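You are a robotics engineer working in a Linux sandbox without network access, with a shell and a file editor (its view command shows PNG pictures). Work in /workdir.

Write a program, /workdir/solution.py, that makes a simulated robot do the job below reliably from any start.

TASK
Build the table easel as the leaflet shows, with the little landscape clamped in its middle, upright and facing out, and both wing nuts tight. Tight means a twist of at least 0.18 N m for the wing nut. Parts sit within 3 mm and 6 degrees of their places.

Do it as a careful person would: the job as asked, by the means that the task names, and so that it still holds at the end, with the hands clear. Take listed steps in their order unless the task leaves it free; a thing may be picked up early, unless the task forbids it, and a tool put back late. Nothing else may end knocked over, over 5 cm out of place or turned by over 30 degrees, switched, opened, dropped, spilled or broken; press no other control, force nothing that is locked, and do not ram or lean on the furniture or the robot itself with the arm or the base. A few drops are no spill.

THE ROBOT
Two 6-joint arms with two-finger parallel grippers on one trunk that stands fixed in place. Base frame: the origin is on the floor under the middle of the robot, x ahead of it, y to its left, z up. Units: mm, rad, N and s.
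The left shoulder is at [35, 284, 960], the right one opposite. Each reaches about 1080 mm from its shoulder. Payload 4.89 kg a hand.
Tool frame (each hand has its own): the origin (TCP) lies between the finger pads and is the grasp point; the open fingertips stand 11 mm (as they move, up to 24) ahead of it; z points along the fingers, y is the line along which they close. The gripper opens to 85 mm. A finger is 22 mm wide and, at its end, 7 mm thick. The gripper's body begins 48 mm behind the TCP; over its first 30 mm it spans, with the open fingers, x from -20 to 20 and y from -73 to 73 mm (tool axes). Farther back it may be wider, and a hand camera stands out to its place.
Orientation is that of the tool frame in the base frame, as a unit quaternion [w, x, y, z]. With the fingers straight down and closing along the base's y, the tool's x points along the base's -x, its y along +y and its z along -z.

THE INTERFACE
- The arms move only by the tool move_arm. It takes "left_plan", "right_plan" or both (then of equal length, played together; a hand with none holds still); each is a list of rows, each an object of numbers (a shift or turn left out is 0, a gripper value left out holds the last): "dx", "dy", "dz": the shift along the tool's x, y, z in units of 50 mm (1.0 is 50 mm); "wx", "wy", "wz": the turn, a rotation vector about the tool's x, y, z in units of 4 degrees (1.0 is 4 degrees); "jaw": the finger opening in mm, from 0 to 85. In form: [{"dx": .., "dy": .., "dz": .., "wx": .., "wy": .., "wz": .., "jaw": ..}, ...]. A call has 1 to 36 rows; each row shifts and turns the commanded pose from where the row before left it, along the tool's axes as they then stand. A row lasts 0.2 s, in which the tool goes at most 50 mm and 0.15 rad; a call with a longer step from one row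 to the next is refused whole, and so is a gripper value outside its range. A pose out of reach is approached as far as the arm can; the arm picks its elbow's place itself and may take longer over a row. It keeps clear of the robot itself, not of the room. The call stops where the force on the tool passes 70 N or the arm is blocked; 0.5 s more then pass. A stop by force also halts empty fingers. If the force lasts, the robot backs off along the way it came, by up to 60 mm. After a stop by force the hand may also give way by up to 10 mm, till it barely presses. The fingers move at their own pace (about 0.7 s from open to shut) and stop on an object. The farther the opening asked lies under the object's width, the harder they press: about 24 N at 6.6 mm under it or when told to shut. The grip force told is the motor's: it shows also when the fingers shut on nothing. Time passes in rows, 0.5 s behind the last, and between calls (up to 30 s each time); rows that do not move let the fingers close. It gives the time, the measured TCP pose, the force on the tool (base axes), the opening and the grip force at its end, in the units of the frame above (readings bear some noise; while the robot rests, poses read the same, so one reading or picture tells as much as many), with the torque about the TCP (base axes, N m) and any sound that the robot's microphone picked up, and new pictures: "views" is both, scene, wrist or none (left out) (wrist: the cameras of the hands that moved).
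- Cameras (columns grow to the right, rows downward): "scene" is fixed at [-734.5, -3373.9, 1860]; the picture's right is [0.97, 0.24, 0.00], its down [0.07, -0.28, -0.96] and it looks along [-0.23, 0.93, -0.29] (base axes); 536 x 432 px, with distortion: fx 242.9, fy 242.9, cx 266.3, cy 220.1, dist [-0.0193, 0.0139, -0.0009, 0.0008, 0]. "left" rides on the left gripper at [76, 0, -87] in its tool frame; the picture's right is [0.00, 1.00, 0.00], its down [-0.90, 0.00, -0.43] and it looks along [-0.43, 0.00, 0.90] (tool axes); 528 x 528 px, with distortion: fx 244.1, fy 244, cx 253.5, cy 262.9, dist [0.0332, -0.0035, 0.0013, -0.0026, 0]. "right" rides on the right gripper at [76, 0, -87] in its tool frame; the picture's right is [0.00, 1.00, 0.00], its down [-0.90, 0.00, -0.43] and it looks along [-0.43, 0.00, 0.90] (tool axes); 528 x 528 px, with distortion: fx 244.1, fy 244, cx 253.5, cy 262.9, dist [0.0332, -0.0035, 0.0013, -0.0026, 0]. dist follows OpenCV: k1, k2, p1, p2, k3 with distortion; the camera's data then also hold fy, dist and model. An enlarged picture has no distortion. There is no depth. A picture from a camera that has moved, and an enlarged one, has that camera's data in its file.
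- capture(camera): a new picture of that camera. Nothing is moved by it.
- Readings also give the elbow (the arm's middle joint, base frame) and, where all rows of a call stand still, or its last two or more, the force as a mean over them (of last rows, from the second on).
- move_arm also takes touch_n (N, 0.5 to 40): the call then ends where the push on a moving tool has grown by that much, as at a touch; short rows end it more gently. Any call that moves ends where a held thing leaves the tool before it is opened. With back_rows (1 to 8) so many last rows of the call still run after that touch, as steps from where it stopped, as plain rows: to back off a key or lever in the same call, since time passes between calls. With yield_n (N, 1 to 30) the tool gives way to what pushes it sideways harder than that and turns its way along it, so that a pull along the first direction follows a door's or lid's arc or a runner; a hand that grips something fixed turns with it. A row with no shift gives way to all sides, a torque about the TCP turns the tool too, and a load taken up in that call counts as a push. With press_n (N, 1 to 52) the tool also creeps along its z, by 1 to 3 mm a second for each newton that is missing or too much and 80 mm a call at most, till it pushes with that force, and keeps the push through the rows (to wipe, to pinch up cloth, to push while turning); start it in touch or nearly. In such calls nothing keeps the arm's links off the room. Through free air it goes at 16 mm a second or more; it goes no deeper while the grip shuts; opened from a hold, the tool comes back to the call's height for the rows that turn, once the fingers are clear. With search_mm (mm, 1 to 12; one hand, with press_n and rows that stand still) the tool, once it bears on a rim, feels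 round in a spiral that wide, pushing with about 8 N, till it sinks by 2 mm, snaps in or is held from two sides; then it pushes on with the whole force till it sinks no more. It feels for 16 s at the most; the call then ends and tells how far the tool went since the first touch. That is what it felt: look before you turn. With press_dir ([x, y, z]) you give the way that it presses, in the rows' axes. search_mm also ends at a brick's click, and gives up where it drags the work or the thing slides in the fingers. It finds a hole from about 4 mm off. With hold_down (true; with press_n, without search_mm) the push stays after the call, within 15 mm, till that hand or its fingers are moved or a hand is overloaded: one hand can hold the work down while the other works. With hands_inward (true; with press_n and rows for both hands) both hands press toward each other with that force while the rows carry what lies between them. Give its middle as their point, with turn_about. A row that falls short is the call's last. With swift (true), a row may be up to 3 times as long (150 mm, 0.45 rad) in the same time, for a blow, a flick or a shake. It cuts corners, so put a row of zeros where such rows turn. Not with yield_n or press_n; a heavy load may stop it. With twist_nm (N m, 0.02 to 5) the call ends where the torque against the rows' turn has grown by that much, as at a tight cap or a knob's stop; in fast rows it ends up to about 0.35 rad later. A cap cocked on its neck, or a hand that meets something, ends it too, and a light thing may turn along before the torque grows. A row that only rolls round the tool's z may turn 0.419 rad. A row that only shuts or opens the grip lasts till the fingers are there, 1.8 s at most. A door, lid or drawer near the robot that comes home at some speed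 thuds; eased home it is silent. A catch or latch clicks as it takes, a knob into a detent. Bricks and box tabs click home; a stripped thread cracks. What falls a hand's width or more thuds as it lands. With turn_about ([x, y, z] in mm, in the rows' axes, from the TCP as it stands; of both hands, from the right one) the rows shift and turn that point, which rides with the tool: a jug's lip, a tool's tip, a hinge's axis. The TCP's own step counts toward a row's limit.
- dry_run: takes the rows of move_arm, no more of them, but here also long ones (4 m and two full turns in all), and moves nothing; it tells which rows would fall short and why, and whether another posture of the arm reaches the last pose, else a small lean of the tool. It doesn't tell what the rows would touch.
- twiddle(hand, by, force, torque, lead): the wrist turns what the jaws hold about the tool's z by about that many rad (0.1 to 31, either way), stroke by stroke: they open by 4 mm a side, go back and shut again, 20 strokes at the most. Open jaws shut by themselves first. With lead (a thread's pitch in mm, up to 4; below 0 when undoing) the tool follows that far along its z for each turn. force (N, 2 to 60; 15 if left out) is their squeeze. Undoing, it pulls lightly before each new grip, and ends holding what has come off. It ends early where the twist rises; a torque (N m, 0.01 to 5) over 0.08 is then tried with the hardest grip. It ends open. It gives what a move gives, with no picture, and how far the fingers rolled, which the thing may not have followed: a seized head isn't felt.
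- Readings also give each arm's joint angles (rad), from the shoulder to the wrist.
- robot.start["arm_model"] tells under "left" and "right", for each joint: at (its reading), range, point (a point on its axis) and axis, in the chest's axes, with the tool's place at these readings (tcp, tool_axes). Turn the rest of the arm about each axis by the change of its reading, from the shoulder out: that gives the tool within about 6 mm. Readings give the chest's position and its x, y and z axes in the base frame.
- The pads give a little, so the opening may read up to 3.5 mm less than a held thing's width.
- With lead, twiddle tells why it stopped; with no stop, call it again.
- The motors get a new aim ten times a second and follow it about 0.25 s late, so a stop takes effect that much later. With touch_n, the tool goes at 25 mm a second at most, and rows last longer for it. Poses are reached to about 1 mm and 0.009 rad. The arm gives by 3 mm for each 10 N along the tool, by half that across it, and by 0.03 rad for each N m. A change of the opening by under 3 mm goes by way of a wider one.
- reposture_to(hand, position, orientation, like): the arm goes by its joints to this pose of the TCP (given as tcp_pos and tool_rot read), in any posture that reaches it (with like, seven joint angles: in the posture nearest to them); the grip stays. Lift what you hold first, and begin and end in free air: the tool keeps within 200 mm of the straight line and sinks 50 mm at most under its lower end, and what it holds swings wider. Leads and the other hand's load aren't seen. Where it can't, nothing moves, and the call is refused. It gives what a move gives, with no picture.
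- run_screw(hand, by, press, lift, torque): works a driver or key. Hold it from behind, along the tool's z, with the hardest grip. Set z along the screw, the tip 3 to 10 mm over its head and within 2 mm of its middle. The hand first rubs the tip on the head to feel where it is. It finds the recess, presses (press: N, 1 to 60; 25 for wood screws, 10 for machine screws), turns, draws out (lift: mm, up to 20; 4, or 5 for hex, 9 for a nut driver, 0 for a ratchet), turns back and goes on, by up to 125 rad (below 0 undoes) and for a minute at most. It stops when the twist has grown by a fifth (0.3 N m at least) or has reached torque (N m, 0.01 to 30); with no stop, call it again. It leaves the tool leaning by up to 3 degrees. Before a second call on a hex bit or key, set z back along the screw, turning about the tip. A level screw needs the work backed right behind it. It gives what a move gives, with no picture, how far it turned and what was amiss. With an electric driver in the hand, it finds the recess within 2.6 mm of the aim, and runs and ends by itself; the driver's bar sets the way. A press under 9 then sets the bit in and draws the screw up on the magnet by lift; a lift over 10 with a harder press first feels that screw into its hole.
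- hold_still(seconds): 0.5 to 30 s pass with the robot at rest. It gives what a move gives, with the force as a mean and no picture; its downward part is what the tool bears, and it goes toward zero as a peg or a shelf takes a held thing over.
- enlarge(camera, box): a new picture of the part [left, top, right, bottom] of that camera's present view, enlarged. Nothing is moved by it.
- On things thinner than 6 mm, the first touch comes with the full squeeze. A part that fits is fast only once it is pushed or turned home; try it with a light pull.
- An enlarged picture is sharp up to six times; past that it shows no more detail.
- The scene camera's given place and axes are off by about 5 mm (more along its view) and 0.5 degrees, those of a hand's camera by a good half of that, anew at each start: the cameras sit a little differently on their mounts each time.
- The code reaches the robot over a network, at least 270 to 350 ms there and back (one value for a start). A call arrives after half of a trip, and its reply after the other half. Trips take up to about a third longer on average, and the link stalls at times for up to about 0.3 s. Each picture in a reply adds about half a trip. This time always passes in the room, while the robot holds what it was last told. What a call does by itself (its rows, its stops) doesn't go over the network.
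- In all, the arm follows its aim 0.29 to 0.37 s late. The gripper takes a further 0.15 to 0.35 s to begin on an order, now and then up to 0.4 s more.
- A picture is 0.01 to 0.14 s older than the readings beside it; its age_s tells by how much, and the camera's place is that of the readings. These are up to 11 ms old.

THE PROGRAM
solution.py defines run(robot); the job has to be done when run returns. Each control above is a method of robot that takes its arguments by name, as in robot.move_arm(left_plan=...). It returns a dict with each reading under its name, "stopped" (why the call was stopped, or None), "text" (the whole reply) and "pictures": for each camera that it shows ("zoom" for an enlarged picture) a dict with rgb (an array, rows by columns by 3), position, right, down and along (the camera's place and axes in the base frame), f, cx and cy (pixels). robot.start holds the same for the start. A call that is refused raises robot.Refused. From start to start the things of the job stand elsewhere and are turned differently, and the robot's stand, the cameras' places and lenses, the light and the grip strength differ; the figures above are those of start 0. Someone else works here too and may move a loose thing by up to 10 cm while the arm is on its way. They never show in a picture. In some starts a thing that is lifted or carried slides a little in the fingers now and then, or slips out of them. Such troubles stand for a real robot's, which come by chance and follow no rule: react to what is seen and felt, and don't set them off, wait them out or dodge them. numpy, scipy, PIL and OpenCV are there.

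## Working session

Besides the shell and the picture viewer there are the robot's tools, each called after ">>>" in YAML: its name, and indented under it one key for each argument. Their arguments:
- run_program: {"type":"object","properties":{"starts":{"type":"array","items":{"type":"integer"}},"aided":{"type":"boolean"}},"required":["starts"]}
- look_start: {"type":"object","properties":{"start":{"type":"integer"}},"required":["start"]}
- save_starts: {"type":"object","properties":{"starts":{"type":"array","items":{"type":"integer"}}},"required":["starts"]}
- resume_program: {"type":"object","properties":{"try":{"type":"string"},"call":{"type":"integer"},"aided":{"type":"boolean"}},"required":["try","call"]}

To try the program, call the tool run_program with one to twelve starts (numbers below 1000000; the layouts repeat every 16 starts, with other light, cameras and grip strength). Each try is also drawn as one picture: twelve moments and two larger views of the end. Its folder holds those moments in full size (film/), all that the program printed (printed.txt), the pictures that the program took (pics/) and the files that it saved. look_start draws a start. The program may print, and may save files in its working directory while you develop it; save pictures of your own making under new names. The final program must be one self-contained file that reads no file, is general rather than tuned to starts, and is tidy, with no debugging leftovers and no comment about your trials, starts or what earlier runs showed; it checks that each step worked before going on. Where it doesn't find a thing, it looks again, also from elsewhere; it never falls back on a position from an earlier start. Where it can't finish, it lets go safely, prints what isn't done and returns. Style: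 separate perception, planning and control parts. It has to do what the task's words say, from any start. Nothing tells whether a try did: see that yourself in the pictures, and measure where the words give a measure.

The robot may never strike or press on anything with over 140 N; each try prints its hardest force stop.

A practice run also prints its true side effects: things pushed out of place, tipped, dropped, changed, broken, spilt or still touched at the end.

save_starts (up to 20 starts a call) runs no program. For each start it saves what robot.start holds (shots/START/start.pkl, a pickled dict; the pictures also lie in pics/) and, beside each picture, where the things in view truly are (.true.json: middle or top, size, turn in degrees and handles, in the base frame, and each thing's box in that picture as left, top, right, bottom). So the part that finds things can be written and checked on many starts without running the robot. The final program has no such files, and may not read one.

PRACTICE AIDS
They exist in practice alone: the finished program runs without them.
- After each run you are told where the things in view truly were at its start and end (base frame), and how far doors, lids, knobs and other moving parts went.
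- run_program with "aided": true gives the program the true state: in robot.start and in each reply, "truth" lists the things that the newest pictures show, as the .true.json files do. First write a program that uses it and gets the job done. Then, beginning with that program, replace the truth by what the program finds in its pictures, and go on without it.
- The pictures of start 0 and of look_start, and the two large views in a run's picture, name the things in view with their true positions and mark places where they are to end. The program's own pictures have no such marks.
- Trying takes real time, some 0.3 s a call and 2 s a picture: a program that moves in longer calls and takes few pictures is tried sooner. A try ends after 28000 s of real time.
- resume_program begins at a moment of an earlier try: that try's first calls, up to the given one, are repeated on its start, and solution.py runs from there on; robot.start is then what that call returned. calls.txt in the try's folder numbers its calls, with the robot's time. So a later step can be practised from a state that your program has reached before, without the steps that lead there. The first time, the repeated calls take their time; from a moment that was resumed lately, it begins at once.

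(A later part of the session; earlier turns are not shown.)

```bash
cd /workdir && ls && wc -l src/*.py && cat mk.sh lg.sh && ls -d runs/* 2>/dev/null | tail -5; ls
```

```text
__pycache__
data
dev
lg.sh
mk.sh
pics
runs
shots
solution.py
src
start0
truth_tab.py
   181 src/a_geometry.py
   161 src/b_kit.py
   248 src/c_vision.py
   205 src/d_detect.py
   195 src/d_scene.py
   280 src/e_planning.py
   223 src/f_grips.py
   163 src/g_control.py
   208 src/h_looking.py
    84 src/i_nuts.py
   207 src/j_job.py
  2155 total
#!/bin/bash
# usage: mk.sh '{cfg json}'  -> dev build;  mk.sh final
cd /workdir
if [ "$1" = final ]; then cat src/*.py > solution.py; else echo "${1:-{\}}" > dev/cfg.json; cat src/*.py dev/hook.py > solution.py; fi
python3 -m pyflakes solution.py 2>/dev/null | head; python3 -m py_compile solution.py
#!/bin/bash
# show the log of a run (default: the newest)
cd /workdir/runs; d=${1:-$(ls | tail -1)}; cut -c1-${W:-190} $d*/log.txt | grep -v -E "> sight|> release" | sed "s/move_arm {'right_plan': /R /; s/move_arm {'left_plan': /L /; s/stopped in row \([0-9]*\) (\(right\|left\) hand)/row\1/; s/  */ /g; s/\[ /[/g; s/'//g"
runs/019_start2
runs/020_start0
runs/020_start11
runs/020_start5
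runs/020_start8
__pycache__
data
dev
lg.sh
mk.sh
pics
runs
shots
solution.py
src
start0
truth_tab.py
```

```bash
cd /workdir && cat src/i_nuts.py src/j_job.py
```

```text
# ======================================================================================
# Control, part 3: turning a wing nut onto its stud.
# ======================================================================================

class Wrench:
    """A hand that points straight down over a stud and turns the nut on it by the hub."""

    OPEN = 54.0        # mm, for the fingers to pass round the wings
    CLEAR = 4.0        # mm from the fingertips down to the nut's foot
    CAUGHT = 5.5       # mm from the nut's foot down to the rail, once the thread has caught

    def __init__(self, hand, seat):
        self.hand = hand
        self.seat = seat
        self.axis = seat @ inv(hand.held)    # the tool's pose at the start of its roll, were the nut down
        self.angle = 0.0

    def roll(self, angle, height, step, jaw=None, **options):
        """Roll to an angle, clockwise from above, and to a height over the axis. Returns whether it got there."""
        hand = self.hand
        count = max(1, math.ceil(abs(angle - self.angle) / step))
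        offset = pose_twist(inv(raised(self.axis, height) @ turn("z", self.angle)) @ hand.aim)
        poses = [raised(self.axis, height) @ turn("z", self.angle + (angle - self.angle) * k) @ twist_pose(offset * (1 - k))
                 for k in np.linspace(0, 1, count + 1)]
        done = hand.follow(poses if jaw else poses[1:], jaw, **options)
        self.angle = angle if done else angle - (angle - heading(inv(self.axis) @ hand.aim) + 1) % 360 + 1
        return done

    def catch(self):
        """Set the nut on the stud's tip and turn it. Returns whether it then holds against a light pull."""
        hand = self.hand
        slack = hand.rest(1.0)[2]
        hand.feel(raised(self.axis, ENTRY["nut"] - 5), 2.0, 1.0)
        height = hand.tool[2, 3] - self.axis[2, 3]
        self.roll(STROKE, height - 2.0, 15.0)
        peek(hand, "nut")
        self.roll(STROKE, hand.tool[2, 3] - self.axis[2, 3] + 3.0, 15.0)
        pull = slack - hand.rest(1.0)[2]
        log("   height %.1f pull %.2f" % (height, pull))
        peek(hand, "nut", "rail")
        if pull > 0.8:
            self.roll(STROKE, self.CAUGHT, 15.0)
        return pull > 0.8

    def regrip(self, height):
        hand = self.hand
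        self.roll(self.angle - 180, height, 22.5, self.OPEN)
        if not HUB - 3.5 < hand.grip(0.0) < HUB + 8:
            raise Trouble("the nut is not on its stud")

    def twist(self):
        """The torque against the turn, as a mean of some readings."""
        readings = [self.hand.torque[2]]
        for _ in range(2):
            self.hand.rest(0.5)
            readings.append(self.hand.torque[2])
        return np.mean(readings)

    def tighten(self):
        """Run the nut down in half turns, and then draw it tight."""
        hand = self.hand
        self.axis = shift(*self.seat[:3, 3]) @ shift(z=self.CLEAR + fingertip_reach(HUB)) @ shift(*-self.axis[:3, 3]) @ self.axis
        height = self.CAUGHT
        for _ in range(24):
            if self.angle > STROKE - 40:
                self.regrip(height)
            start = self.angle
            done = self.roll(STROKE, max(height - THREAD_PITCH / 2, 0), 20.0 if height > 1.2 else 8.0, twist_nm=0.2)
            height = max(height - THREAD_PITCH * (self.angle - start) / 360, 0)
            if height < 1.2:
                peek(hand, "nut", "base")
            if not done:
                break
        for _ in range(10):
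            if self.angle > STROKE - 5:
                self.regrip(height)
            self.roll(self.angle + 4, height, 2.0)
            twist = self.twist()
            log("   angle %.0f twist %.3f" % (self.angle, twist))
            peek(hand, "nut", "base")
            if twist > 0.36:
                break


# ======================================================================================
# Control, part 4: the steps of the job.
# ======================================================================================

ORDER = ("upright", "ledge", "canvas", "clamp", "rail", "nut")
BEARS_ON = {"upright": (), "ledge": ("upright",), "canvas": ("ledge",), "clamp": ("upright", "canvas"),
            "rail": ("upright", "clamp"), "nut": ("upright", "rail")}
NUDGES = ((0, 0), (0, 0), (0, -1), (1, 0), (0, 1), (-1, 0))    # mm along the seat's x and y, try after try


class Builder:
    ROUNDS = 12    # carries and setbacks allowed for one part

    def __init__(self, robot):
        self.rig = Rig(robot)
        self.scene = self.rig.scene
        self.looker = Looker(self.rig)
        self.chooser = Chooser(self.scene, self.rig.planners)

    def approach(self, thing, carry):
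        """Bring the open hand to stand before the thing. Returns whether it still lies as was planned for."""
        planner, grip, hand = carry.planner, carry.grip, carry.planner.hand
        self.rig.go(planner, thing.pose @ grip.pose @ shift(z=-STANDOFF), grip.opening)
        if not self.looker.track(thing, [hand.close_up(thing.corners)], 3.0, 8.0 if thing.kind == "nut" else 2.0):
            self.looker.relocate(planner, thing, thing.middle)
            return False
        return self.chooser.pick_cost(planner, thing, thing.pose, grip) < math.inf

    def grasp(self, thing, hand, grip):
        """Close the hand on the thing before which it stands."""
        tool, before = thing.pose @ grip.pose, hand.aim
        hand.line(between(before, tool, 9.0, 180)[1])
        if hand.feel(tool, 5.0, 4.0) > 4.0 or not grip.width - 4.5 < hand.grip(0.0) < grip.width + 2.0:
            hand.grip(grip.opening)
            hand.line(before, 8.0)
            raise Trouble(f"the fingers missed the {thing.kind}")
        along = (inv(hand.tool) @ thing.pose - inv(grip.pose))[:3, 3]
        hand.load, hand.held, hand.hold = thing, shift(along[0], 0, along[2]) @ inv(grip.pose), hand.opening
        thing.pose = thing.seat = None
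        self.scene.holder_empty |= thing is self.scene.canvas

    def release(self, planner, opening):
        """Open the hand and take it off its part."""
        hand, thing = planner.hand, planner.hand.load
        thing.pose = hand.tool @ hand.held
        hand.load = None
        hand.grip(opening)
        hand.line(self.chooser.retreat(planner, thing, hand.aim, opening)[1], 8.0)

    def set_down(self, carry):
        planner, hand = carry.planner, carry.planner.hand
        thing = hand.load
        self.rig.go(planner, raised(carry.goal, LIFT) @ inv(hand.held))
        self.looker.fit_load(hand, [hand.picture()])
        hand.line(raised(carry.goal, 6) @ inv(hand.held), 10.0)
        hand.feel(raised(carry.goal, -5) @ inv(hand.held), 2.5, 1.0)
        self.release(planner, carry.grip.opening)
        self.scene.put(thing, carry.goal)
        if not self.looker.track(thing, [hand.close_up(thing.corners)], 3.0, 8.0 if thing.kind == "nut" else 2.0):
            self.looker.relocate(planner, thing, thing.middle)

    def goal_now(self, kind, seat):
        """Where a seat is, by the parts that bear it."""
        scene = self.scene
        if kind == "upright":
            return scene.base.pose @ seat
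        if kind == "canvas":
            ledge = scene.of_kind("ledge")[0]
            return ledge.pose @ inv(ledge.seat) @ seat
        posts = sorted(scene.of_kind("upright"), key=lambda post: post.seat[0, 3])
        tips = [apply(post.pose, (0, 0, STUD_TIP)) for post in posts]
        across = tips[1] - tips[0]
        if kind == "rail":
            across = scene.of_kind("clamp")[0].pose[:3, 0]
        frame = shift(*np.mean(tips, axis=0)) @ turn("z", math.atan2(across[1], across[0]) / DEG) @ shift(z=-STUD_Z)
        if kind in ("rail", "nut"):
            near = np.argmin([np.linalg.norm(tip - self.spot) for tip in tips])
            frame[:3, 3] += tips[near] - apply(frame, (posts[near].seat[0, 3], 0, STUD_Z))
        return frame @ seat

    def sight(self, planner, seat):
        """Look at the held part and at where it is to go. Returns the pose that it should end in."""
        hand, kind = planner.hand, planner.hand.load.kind
        entry = raised(self.scene.base.pose @ seat, ENTRY[kind])
        corners = hand.load.shape.corners[hand.load.shape.corners[:, 2] < 31]
        points = np.vstack([apply(hand.tool @ hand.held, corners), apply(entry, corners)])
        views = [hand.picture(), hand.close_up(points, 25.0)]
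        self.looker.fit_load(hand, views)
        if self.looker.fit_easel(hand, views, BEARS_ON[kind]) < 0.4:
            self.looker.relocate_easel(planner)
            raise Trouble("the easel was not where it had been")
        self.spot = entry[:3, 3] if kind == "nut" else views[0].eye
        return self.goal_now(kind, seat)

    def enter(self, hand, tools):
        """Feel the held part through these tool poses. Returns whether it went in."""
        step, force = (2.5, 10.0) if hand.load.kind == "upright" else (1.0, 3.0)
        return hand.follow(through(tools, step, 2.0), touch_n=force) and hand.force[2] < 3

    def lower(self, hand, goal):
        """Take a part that has entered down to its seat. Returns whether it got there."""
        for nudge in NUDGES:
            tool = goal @ shift(*nudge) @ inv(hand.held)
            if hand.tool[2, 3] < tool[2, 3] + 7 or hand.feel(raised(tool, 4), 8.0, 3.0) < 2:
                hand.feel(raised(tool, -5), 5.0, 1.0)
            height = hand.tool[2, 3] - tool[2, 3]
            if height < 2.2:
                return True
            hand.line(raised(tool, height + 3), 3.0)
        return False

    def insert(self, carry):
        """Bring the held part into its seat, or else back to where it is clear of the easel."""
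        planner, hand, seat = carry.planner, carry.planner.hand, carry.seat
        thing, kind = hand.load, hand.load.kind
        stages = entry_stages(kind, seat)
        self.rig.go(planner, self.scene.base.pose @ seat @ stages[0] @ inv(hand.held))
        for nudge in NUDGES:
            goal = self.sight(planner, seat)
            tools = [goal @ shift(*nudge) @ stage @ inv(hand.held) for stage in stages]
            hand.line(tools[1], 10.0)
            if kind == "nut":
                wrench = Wrench(hand, goal @ shift(*nudge))
                if wrench.catch():
                    return self.fasten(planner, wrench, seat)
                wrench.roll(STROKE, ENTRY[kind] + 5, 20.0)
                wrench.roll(0, ENTRY[kind] + 5, 20.0)
            elif self.enter(hand, tools[1:]) and self.lower(hand, goal):
                return self.leave(planner, carry.grip, goal, seat)
            hand.line(raised(hand.aim, max(0.0, (tools[-1] if kind == "upright" else tools[1])[2, 3] - hand.aim[2, 3]) + 3), 6.0)
            hand.line(tools[0], 6.0, 3.0)
        raise Trouble(f"the {kind} does not go in")

    def leave(self, planner, grip, goal, seat):
        """Let go of a part in its seat, and see that it sits there."""
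        hand, thing = planner.hand, planner.hand.load
        self.release(planner, grip.opening)
        thing.pose, thing.seat = goal, seat
        self.looker.fit_easel(hand, [hand.picture()], (thing.kind,))
        peek(hand, "base", thing.kind)

    def fasten(self, planner, wrench, seat):
        hand, nut = planner.hand, planner.hand.load
        hand.load = None
        nut.pose, nut.seat = wrench.seat, seat
        wrench.tighten()
        hand.grip(wrench.OPEN)
        hand.line(raised(hand.aim, STANDOFF), 8.0)

    def fetch(self, kind):
        """Take up the next part of a kind. Returns what to do with it, or None if things lie otherwise by now."""
        thing, carry = self.chooser.next_carry(kind)
        if carry is None:
            raise Trouble(f"no hand can get at the {kind}")
        hand = carry.planner.hand
        if not hand.calibrated:
            self.looker.calibrate(carry.planner)
        if not self.approach(thing, carry):
            return None
        self.grasp(thing, hand, carry.grip)
        self.grip = carry.grip
        hand.line(raised(hand.aim, LIFT), 8.0)
        return carry

    def mount(self, kind):
        """Bring one more part of a kind into a free seat."""
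        open_seats, setbacks = len(self.scene.open_seats(kind)), 0
        for _ in range(self.ROUNDS):
            holder = next((planner for planner in self.rig.planners if planner.hand.load), None)
            try:
                if holder:
                    carry = self.chooser.onward(holder, self.grip._replace(pose=inv(holder.hand.held)), setbacks % 2)
                else:
                    carry = self.fetch(kind)
                if carry and carry.seat is None:
                    self.set_down(carry)
                elif carry:
                    self.insert(carry)
            except Slipped as trouble:
                log("TROUBLE", trouble)
                planner = next(planner for planner in self.rig.planners if planner.hand.load)
                thing, planner.hand.load = planner.hand.load, None
                peek(planner.hand, thing.kind)
                self.looker.relocate(planner, thing, planner.hand.tool[:3, 3])
            except Trouble as trouble:
                log("TROUBLE", trouble)
                setbacks += 1
                if setbacks > 2:
                    raise
            if len(self.scene.open_seats(kind)) < open_seats:
                return
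        raise Trouble(f"the {kind} could not be mounted")

    def build(self):
        self.looker.survey()
        self.scene.face_from_leaflet()
        for kind in ORDER:
            while self.scene.open_seats(kind):
                self.mount(kind)
        for planner in self.rig.planners:
            self.rig.park(planner)


def run(robot):
    Builder(robot).build()
```

```bash
cd /workdir && cat src/a_geometry.py src/b_kit.py src/g_control.py
```

```text
import collections
import functools
import itertools
import math

import cv2
import numpy as np
from scipy import ndimage
from scipy.spatial import ConvexHull, cKDTree
from scipy.spatial.transform import Rotation

# ======================================================================================
# Geometry. Poses are 4 x 4 matrices, lengths are in mm, angles in degrees unless noted.
# ======================================================================================

UP = np.array([0.0, 0.0, 1.0])
DEG = math.pi / 180


def shift(x=0.0, y=0.0, z=0.0):
    pose = np.eye(4)
    pose[:3, 3] = x, y, z
    return pose


def raised(pose, height):
    return shift(z=height) @ pose


def twist_pose(twist):
    """Pose from a shift (mm) and a rotation vector (rad)."""
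    pose = shift(*twist[:3])
    pose[:3, :3] = cv2.Rodrigues(np.asarray(twist[3:], float))[0]
    return pose


def pose_twist(pose):
    return np.r_[pose[:3, 3], Rotation.from_matrix(pose[:3, :3]).as_rotvec()]


def turn(axis, degrees):
    twist = np.zeros(6)
    twist[3 + "xyz".index(axis)] = degrees * DEG
    return twist_pose(twist)


def inv(pose):
    out = np.eye(4)
    out[:3, :3] = pose[:3, :3].T
    out[:3, 3] = -out[:3, :3] @ pose[:3, 3]
    return out


def apply(pose, points):
    return np.asarray(points, float) @ pose[:3, :3].T + pose[:3, 3]


def pose_from_axes(axes, origin):
    """Pose with these (slightly rounded) x, y and z axes."""
    u, _, vt = np.linalg.svd(np.array(axes, float).T)
    pose = shift(*origin)
    pose[:3, :3] = u @ vt
    return pose


def unit(v):
    return v / np.maximum(np.linalg.norm(v, axis=-1, keepdims=True), 1e-9)


def heading(pose):
    return math.atan2(pose[1, 0], pose[0, 0]) / DEG


def lean(pose):
    """Angle between the pose's z axis and the vertical."""
    return math.acos(np.clip(pose[2, 2], -1, 1)) / DEG


def pose_slant(tool):
    """Angle between the fingers and straight down."""
    return 180 - lean(tool)


def first(pair):
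    return pair[0]


def gap_between(a, b):
    """Distance and angle between two poses."""
    twist = pose_twist(inv(a) @ b)
    return np.linalg.norm(twist[:3]), np.linalg.norm(twist[3:]) / DEG


def box_corners(xs, ys, zs):
    return np.array(list(itertools.product(xs, ys, zs)), float)


def circle(centre, radius, count=16):
    a = (np.arange(count) + 0.5) * 2 * math.pi / count
    return np.c_[np.cos(a), np.sin(a), 0 * a] * radius + centre


class Solid:
    """A convex body, as the planes n . x + d <= 0."""

    def __init__(self, corners):
        self.corners = np.asarray(corners, float)
        self.planes = np.unique(ConvexHull(self.corners).equations.round(6), axis=0)

    def clearance(self, points):
        """A lower bound of each point's distance; below zero inside."""
        return (points @ self.planes[:, :3].T + self.planes[:, 3]).max(axis=-1)

    def hides(self, points, eye, margin):
        """Which lines of sight pass through the body, grown by the margin."""
        at_point = points @ self.planes[:, :3].T + self.planes[:, 3] - margin
        at_eye = self.planes[:, :3] @ eye + self.planes[:, 3] - margin
        with np.errstate(divide="ignore", invalid="ignore"):
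            crossing = at_point / (at_point - at_eye)
        enter = np.where(at_point > 0, np.where(at_eye > 0, 2.0, crossing), 0.0).max(axis=1)
        leave = np.where((at_point <= 0) & (at_eye > 0), crossing, 1.0).min(axis=1)
        return enter < leave


class Shape:
    """A thing's convex solids, and the edges and round outlines that show in pictures."""

    def __init__(self, spacing=3.0):
        self.spacing = spacing
        self.solids, self.rods = [], []
        self.points, self.tangents = np.zeros((0, 3)), np.zeros((0, 3))
        self.weights = np.zeros(0)
        self.corners = self.low = self.high = None

    def solid(self, corners):
        self.solids.append(Solid(corners))
        self.corners = np.vstack([solid.corners for solid in self.solids])
        self.low, self.high = self.corners.min(axis=0), self.corners.max(axis=0)

    def line(self, a, b, weight=1.0, spacing=None):
        a, b = np.array(a, float), np.array(b, float)
        count = max(1, round(np.linalg.norm(b - a) / (spacing or self.spacing)))
        along = (np.arange(count)[:, None] + 1) / (count + 1)
        self.points = np.vstack([self.points, a + along * (b - a)])
        self.tangents = np.vstack([self.tangents, np.tile(unit(b - a), (count, 1))])
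        self.weights = np.r_[self.weights, np.full(count, weight)]

    def loop(self, corners, weight=1.0, spacing=None):
        for a, b in zip(corners, np.roll(corners, -1, axis=0)):
            self.line(a, b, weight, spacing)

    def tube(self, first, second, weight=1.0):
        """The edges of a prism or frustum between two like polygons."""
        self.loop(first, weight)
        self.loop(second, weight)
        for a, b in zip(first, second):
            self.line(a, b, weight)

    def rod(self, a, b, radius, count):
        """The outline of a cylinder, which depends on where it is seen from."""
        a, b = np.array(a, float), np.array(b, float)
        along = (np.arange(count)[:, None] + 0.5) / count
        self.rods.append((a + along * (b - a), unit(b - a), radius))

    def outline(self, eye):
        """Edge points, tangents and weights that the shape itself leaves in view."""
        points, tangents, weights = [self.points], [self.tangents], [self.weights]
        for centres, axis, radius in self.rods:
            side = unit(np.cross(axis, centres - eye)) * radius
            points += [centres + side, centres - side]
            tangents.append(np.tile(axis, (2 * len(centres), 1)))
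            weights.append(np.ones(2 * len(centres)))
        points, tangents, weights = map(np.concatenate, (points, tangents, weights))
        seen = ~self.hides(points, eye, -0.3)
        return points[seen], tangents[seen], weights[seen]

    def hides(self, points, eye, margin):
        hidden = np.zeros(len(points), bool)
        for solid in self.solids:
            hidden |= solid.hides(points, eye, margin)
        return hidden


# ======================================================================================
# The kit. Each part's frame has x along its length, y to the easel's back, z up and its
# origin under its middle. Seats are the parts' places in the frame of the base.
# ======================================================================================

POST_X = 55.0            # mortises, holes and studs lie this far from the middle
BASE_TOP = 42.0
MORTISE_FLOOR = 6.0
SHOULDER = 245.0         # heights along an upright, from its foot
STUD_TIP = 267.0
PIN_TOP = 55.5
LEDGE_HOLE_Y, LEDGE_TOP, GROOVE_FLOOR = 8.5, 30.0, 16.0
LIP = (-26.4, -19.8)
CLAMP_HOLE_Y, CLAMP_GROOVE, CLAMP_TOP = 10.5, 7.0, 24.0
CANVAS_Y, CANVAS_TOP, HOLDER_FLOOR = -19.6, 130.0, 6.0
RAIL_TOP = 14.0
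HUB = 15.0
WINGSPAN = 39.0
THREAD_PITCH = 1.0


def rectangle(x, y, z, length, width):
    return np.array([[x + i * length / 2, y + j * width / 2, z] for i, j in ((-1, -1), (1, -1), (1, 1), (-1, 1))])


def section(profile, x):
    return np.array([[x, y, z] for y, z in profile], float)


def block_shape(length, width, height, spacing=3.0):
    shape = Shape(spacing)
    low, high = rectangle(0, 0, 0.3, length, width), rectangle(0, 0, height, length, width)
    shape.tube(low, high)
    shape.solid(np.vstack([low, high]))
    return shape


def base_shape():
    shape = Shape()
    profile = [(-89.8, 1.0), (-89.8, 16.2), (-35.6, 41.6), (35.6, 41.6), (89.8, 16.2), (89.8, 1.0)]
    for side in (-1, 1):
        inner, outer = section(profile, side * 78.3), section(profile, side * 103.9)
        shape.solid(np.vstack([inner, outer]))
        shape.loop(inner)
        shape.loop(outer)
        for corner in (0, 1, 4, 5):
            shape.line(inner[corner], outer[corner])
        shape.loop(rectangle(side * POST_X, 0, BASE_TOP, 20.6, 14.5), spacing=1.5)
        for z in (1.0, BASE_TOP):
            shape.line((-78, side * 20, z), (78, side * 20, z))
    shape.solid(box_corners((-78.3, 78.3), (-20, 20), (1.0, BASE_TOP)))
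    return shape


def upright_shape():
    shape = Shape(4.0)
    foot, neck = rectangle(0, 0, 0, 20, 13.9), rectangle(0, 0, SHOULDER - 8.2, 20, 13.9)
    top = rectangle(0, 0, SHOULDER - 0.2, 14.5, 8.7)
    shape.loop(foot, spacing=1.2)
    shape.loop(top, spacing=1.2)
    for low, middle, high in zip(foot, neck, top):
        shape.line(low, middle)
        shape.line(middle, high, spacing=1.2)
    shape.solid(np.vstack([foot, neck, top]))
    shape.rod((0, 0, SHOULDER + 1), (0, 0, STUD_TIP - 1.5), 2.85, 14)
    shape.loop(circle((0, 0, STUD_TIP - 0.3), 2.4, 12))
    shape.solid(np.vstack([circle((0, 0, z), 2.7, 8) for z in (SHOULDER, STUD_TIP - 0.5)]))
    for side in (-1, 1):
        shape.rod((side * 10.5, 0, PIN_TOP - 3), (side * 15, 0, PIN_TOP - 3), 2.95, 5)
    return shape


def grooved_shape(length, height, groove, floor, hole_y):
    """A bar with two holes and a groove, which opens upward if its floor is the higher half's."""
    shape = Shape()
    rim, back = (height, 0.5) if floor > height / 2 else (0.5, height)
    front, rear = groove
    profile = [(-26.4, back), (-26.4, rim), (front, rim), (front, floor),
               (rear, floor), (rear, rim), (26.4, rim), (26.4, back)]
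    ends = (-length / 2, length / 2)
    shape.tube(section(profile, ends[0]), section(profile, ends[1]))
    for ys, z in (((-26.4, front), rim), ((-26.4, 26.4), floor), ((rear, 26.4), rim)):
        shape.solid(box_corners(ends, ys, (back, z)))
    for side, z in itertools.product((-1, 1), (0.5, height)):
        shape.loop(rectangle(side * POST_X, hole_y, z, 21.4, 15.0), spacing=1.5)
    return shape


def rail_shape():
    shape = block_shape(149.7, 23.8, RAIL_TOP)
    for side, z in itertools.product((-1, 1), (0.3, RAIL_TOP)):
        shape.loop(circle((side * POST_X, 0, z), 4.2))
    return shape


def nut_shape():
    shape = Shape(1.5)
    shape.solid(np.vstack([circle((0, 0, z), 7.45) for z in (0.5, 10.8)]))
    shape.rod((0, 0, 1), (0, 0, 10), 7.45, 5)
    for z, radius, count in ((0.7, 7.45, 20), (10.8, 7.2, 20), (10.8, 3.45, 12)):
        shape.loop(circle((0, 0, z), radius, count))
    wing = [(7.2, 4.2), (12.0, 5.7), (19.4, 13.0), (17.6, 18.9), (12.1, 18.9), (4.9, 10.8)]
    for side in (-1, 1):
        faces = [np.array([[side * x, y, z] for x, z in wing]) for y in (-1.6, 1.6)]
        shape.solid(np.vstack(faces))
        for face, k in itertools.product(faces, range(5)):
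            shape.line(face[k], face[k + 1])
        for k in (2, 3, 4):
            shape.line(faces[0][k], faces[1][k])
    return shape


def holder_shape():
    shape = Shape()
    for side in (-1, 1):
        low, high = (rectangle(0, side * 17.5, z, 90, 17) for z in (0.5, 20))
        shape.tube(low, high)
        shape.solid(np.vstack([low, high]))
    return shape


def leaflet_shape():
    shape = Shape(8.0)
    profile = [(-96, 0), (0, 265), (96, 0)]
    left, right = section(profile, -210), section(profile, 210)
    shape.solid(np.vstack([left, right]))
    shape.loop([left[0], right[0], right[1], left[1]])
    return shape


SHAPES = {
    "base": base_shape(),
    "upright": upright_shape(),
    "ledge": grooved_shape(199.8, LEDGE_TOP, (LIP[1], -2.4), GROOVE_FLOOR, LEDGE_HOLE_Y),
    "canvas": block_shape(179.4, 15.9, CANVAS_TOP - 0.5),
    "clamp": grooved_shape(149.8, CLAMP_TOP, (-18.5, 0.3), CLAMP_GROOVE, CLAMP_HOLE_Y),
    "rail": rail_shape(),
    "nut": nut_shape(),
    "holder": holder_shape(),
    "leaflet": leaflet_shape(),
}

LEDGE_Z = MORTISE_FLOOR + PIN_TOP
CANVAS_Z = LEDGE_Z + GROOVE_FLOOR
RAIL_Z = MORTISE_FLOOR + SHOULDER
STUD_Z = MORTISE_FLOOR + STUD_TIP
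SEATS = {
    "upright": [shift(side * POST_X, 0, MORTISE_FLOOR) for side in (-1, 1)],
    "ledge": [shift(0, -LEDGE_HOLE_Y, LEDGE_Z)],
    "canvas": [shift(0, CANVAS_Y, CANVAS_Z)],
    "clamp": [shift(0, -CLAMP_HOLE_Y, CANVAS_Z + CANVAS_TOP - CLAMP_GROOVE)],
    "rail": [shift(0, 0, RAIL_Z)],
    "nut": [shift(side * POST_X, 0, RAIL_Z + RAIL_TOP) for side in (-1, 1)],
}

# How each thing may rest on the table, about a point under its middle.
RESTS = {kind: [np.eye(4)] for kind in SHAPES}
RESTS["upright"] = [shift(0, SHOULDER / 2, 7) @ turn("x", 90)]
ONE_SIDED = ("upright", "ledge", "canvas", "clamp")


# ======================================================================================
# Control, part 1: one hand's moves, grip and camera.
# ======================================================================================

class Trouble(Exception):
    """A step did not work out."""


class Slipped(Trouble):
    """A part is no longer held as it was gripped."""


class Hand:
    """One arm with its gripper and camera, and its latest readings."""

    def __init__(self, robot, side):
        self.robot, self.side = robot, side
        start = robot.start
        model = start["arm_model"][side]
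        self.arm = Kinematics(model, np.array(start["chest position"]))
        self.take_readings(start)
        self.aim, self.doubt = self.tool, 0.0
        self.mount = Mount(pose_from_axes(model["tool_axes"], self.tool[:3, 3]), start["pictures"][side])
        self.calibrated = False
        self.load = self.held = self.hold = None    # the part in the hand, its pose there, and the opening on it

    def take_readings(self, reply):
        def reading(name):
            return np.array(reply[f"{self.side}_{name}"], float)

        w, x, y, z = reading("tool_rot")
        self.tool = shift(*reading("tcp_pos"))
        self.tool[:3, :3] = Rotation.from_quat([x, y, z, w]).as_matrix()
        self.joints = np.delete(reading("joint angles"), 2)
        self.opening = float(reading("finger_gap"))
        self.force = reading("mean force" if f"{self.side}_mean force" in reply else "ft_force")
        self.torque = reading("ft_torque")
        self.stopped = reply["stopped"]

    def follow(self, poses, jaw=None, **options):
        """Take the tool through the poses, one row each. Returns whether it got to the end."""
        for start in range(0, len(poses), 36):
            path = [self.aim] + poses[start:start + 36]
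            steps = np.array([pose_twist(inv(a) @ b) for a, b in zip(path, path[1:])])
            rows = [dict(zip(("dx", "dy", "dz", "wx", "wy", "wz"), row))
                    for row in (steps / np.repeat([50, 4 * DEG], 3)).round(6).tolist()]
            if jaw is not None and start == 0:
                rows[0]["jaw"] = float(jaw)
            self.take_readings(self.robot.move_arm(**{f"{self.side}_plan": rows}, **options))
            self.update_aim(path, np.abs(steps[:, :3]).sum() + 200 * np.abs(steps[:, 3:]).sum())
            if self.load and abs(self.opening - self.hold) > 4.0:
                raise Slipped(f"the {self.load.kind} slipped")
            if self.stopped:
                return False
        return True

    def update_aim(self, path, length):
        """Keep track of the commanded pose. Each move lands a little off it, so weigh the readings in."""
        if not self.stopped and gap_between(path[-1], self.tool)[0] > 7 + 0.4 * np.linalg.norm(self.force):
            self.stopped = "it fell short"
        if self.stopped and self.stopped_by("as was asked"):
            fine = [pose for a, b in zip(path, path[1:]) for pose in between(a, b, 0.25, 0.1)]
            self.aim = min(fine, key=lambda pose: np.dot(gap_between(pose, self.tool), (1, 2)))
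            self.doubt += 0.5
        elif self.stopped:
            self.aim, self.doubt = self.tool, 4.0
        elif length > 1e-3:
            self.aim = path[-1]
            self.doubt += 0.03 + (length / 200) ** 2
            if np.linalg.norm(self.force) < 3.0:
                gain = self.doubt / (self.doubt + 1)
                self.aim = self.aim @ twist_pose(gain * pose_twist(inv(self.aim) @ self.tool))
                self.doubt = gain

    def stopped_by(self, words):
        return words in (self.stopped or "")

    def line(self, goal, step=30.0, angle=6.0, **options):
        """A straight move, by at most a step (mm) and an angle (degrees) in each row."""
        return self.follow(between(self.aim, goal, step, angle)[1:], **options)

    def travel(self, joints, step, jaw=None):
        """Follow a route of joint angles, starting and ending softly."""
        poses = self.arm.forward(joints)[0]
        steps = np.array([gap_between(a, b) for a, b in zip(poses, poses[1:])]) / (step, step / 6)
        rows = np.r_[0, np.cumsum(steps.max(axis=1) + 1e-6)]
        count = math.ceil(rows[-1]) + 2
        pace = np.minimum(1.0, np.minimum(np.arange(count) + 1, count - np.arange(count)) / 2.0)
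        marks = np.cumsum(pace) / pace.sum() * rows[-1]
        even = np.stack([np.interp(marks, rows, angles) for angles in joints.T], axis=1)
        return self.follow(list(self.arm.forward(even)[0]), jaw)

    def feel(self, goal, force, step):
        """Move straight toward the goal until the push grows by the force. Returns how far it is still off."""
        way = unit(goal[:3, 3] - self.tool[:3, 3])
        self.line(goal, step, touch_n=force)
        return float((goal[:3, 3] - self.tool[:3, 3]) @ way)

    def grip(self, opening):
        self.follow([self.aim], jaw=opening)
        return self.opening

    def rest(self, seconds=0.6):
        """Stand still and take the mean force."""
        self.take_readings(self.robot.hold_still(seconds=seconds))
        return self.force

    def picture(self):
        return self.view(self.robot.capture(camera=self.side)["pictures"][self.side])

    def close_up(self, points, border=8.0):
        """An enlarged picture that holds these points (base frame), with a border (mm) around them."""
        local = apply(inv(self.tool @ self.mount.camera), points)
        pixels = project(self.mount.lens, local)
        size = np.array(self.mount.lens["rgb"].shape[1::-1]) - 1.0
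        border *= self.mount.lens["f"] / max(np.median(local[:, 2]), 50.0)
        low, high = np.clip(pixels.min(axis=0) - border, 0, size), np.clip(pixels.max(axis=0) + border, 0, size)
        half = np.clip((high - low).max(), size.min() / 5, size.min()) / 2
        middle = np.clip((low + high) / 2, half, size - half)
        box = np.rint(np.r_[middle - half, middle + half]).astype(int).tolist()
        return self.view(self.robot.enlarge(camera=self.side, box=box)["pictures"]["zoom"])

    def view(self, picture):
        """A picture as a view. It also tells where the tool has come to rest."""
        view = View(picture, self.mount, self.opening)
        self.tool = view.tool
        return view


class Rig:
    """Both arms in the scene. One works at a time, while the other is parked."""

    def __init__(self, robot):
        hands = [Hand(robot, side) for side in ("left", "right")]
        self.centre = np.mean([hand.tool[:3, 3] for hand in hands], axis=0)
        self.scene = Scene(self.centre[2] - 25)
        self.planners = [Planner(hand, other, self.scene) for hand, other in (hands, hands[::-1])]
        self.parked = []

    def nearest(self, point):
        return min(self.planners, key=lambda planner: np.linalg.norm(planner.arm.foot - point))

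    def park(self, planner):
        if planner not in self.parked:
            self.follow_route(planner, planner.arm.tool(planner.PARKED))
            self.parked.append(planner)

    def go(self, planner, goal, jaw=None, ignore=()):
        """Take a hand to a tool pose through free air."""
        self.park(next(other for other in self.planners if other is not planner))
        self.parked = [other for other in self.parked if other is not planner]
        self.follow_route(planner, goal, jaw, ignore)

    def follow_route(self, planner, goal, jaw=None, ignore=()):
        hand = planner.hand
        load = hand.load and (hand.load.shape, hand.held)
        route = planner.route(goal, round(max(hand.opening, jaw or 0)), load, ignore)
        if route is None:
            raise Trouble(f"the {hand.side} arm finds no clear way")
        if not hand.travel(route, 28.0 if load else 36.0, jaw):
            raise Trouble(f"the {hand.side} arm was stopped: {hand.stopped}")
```

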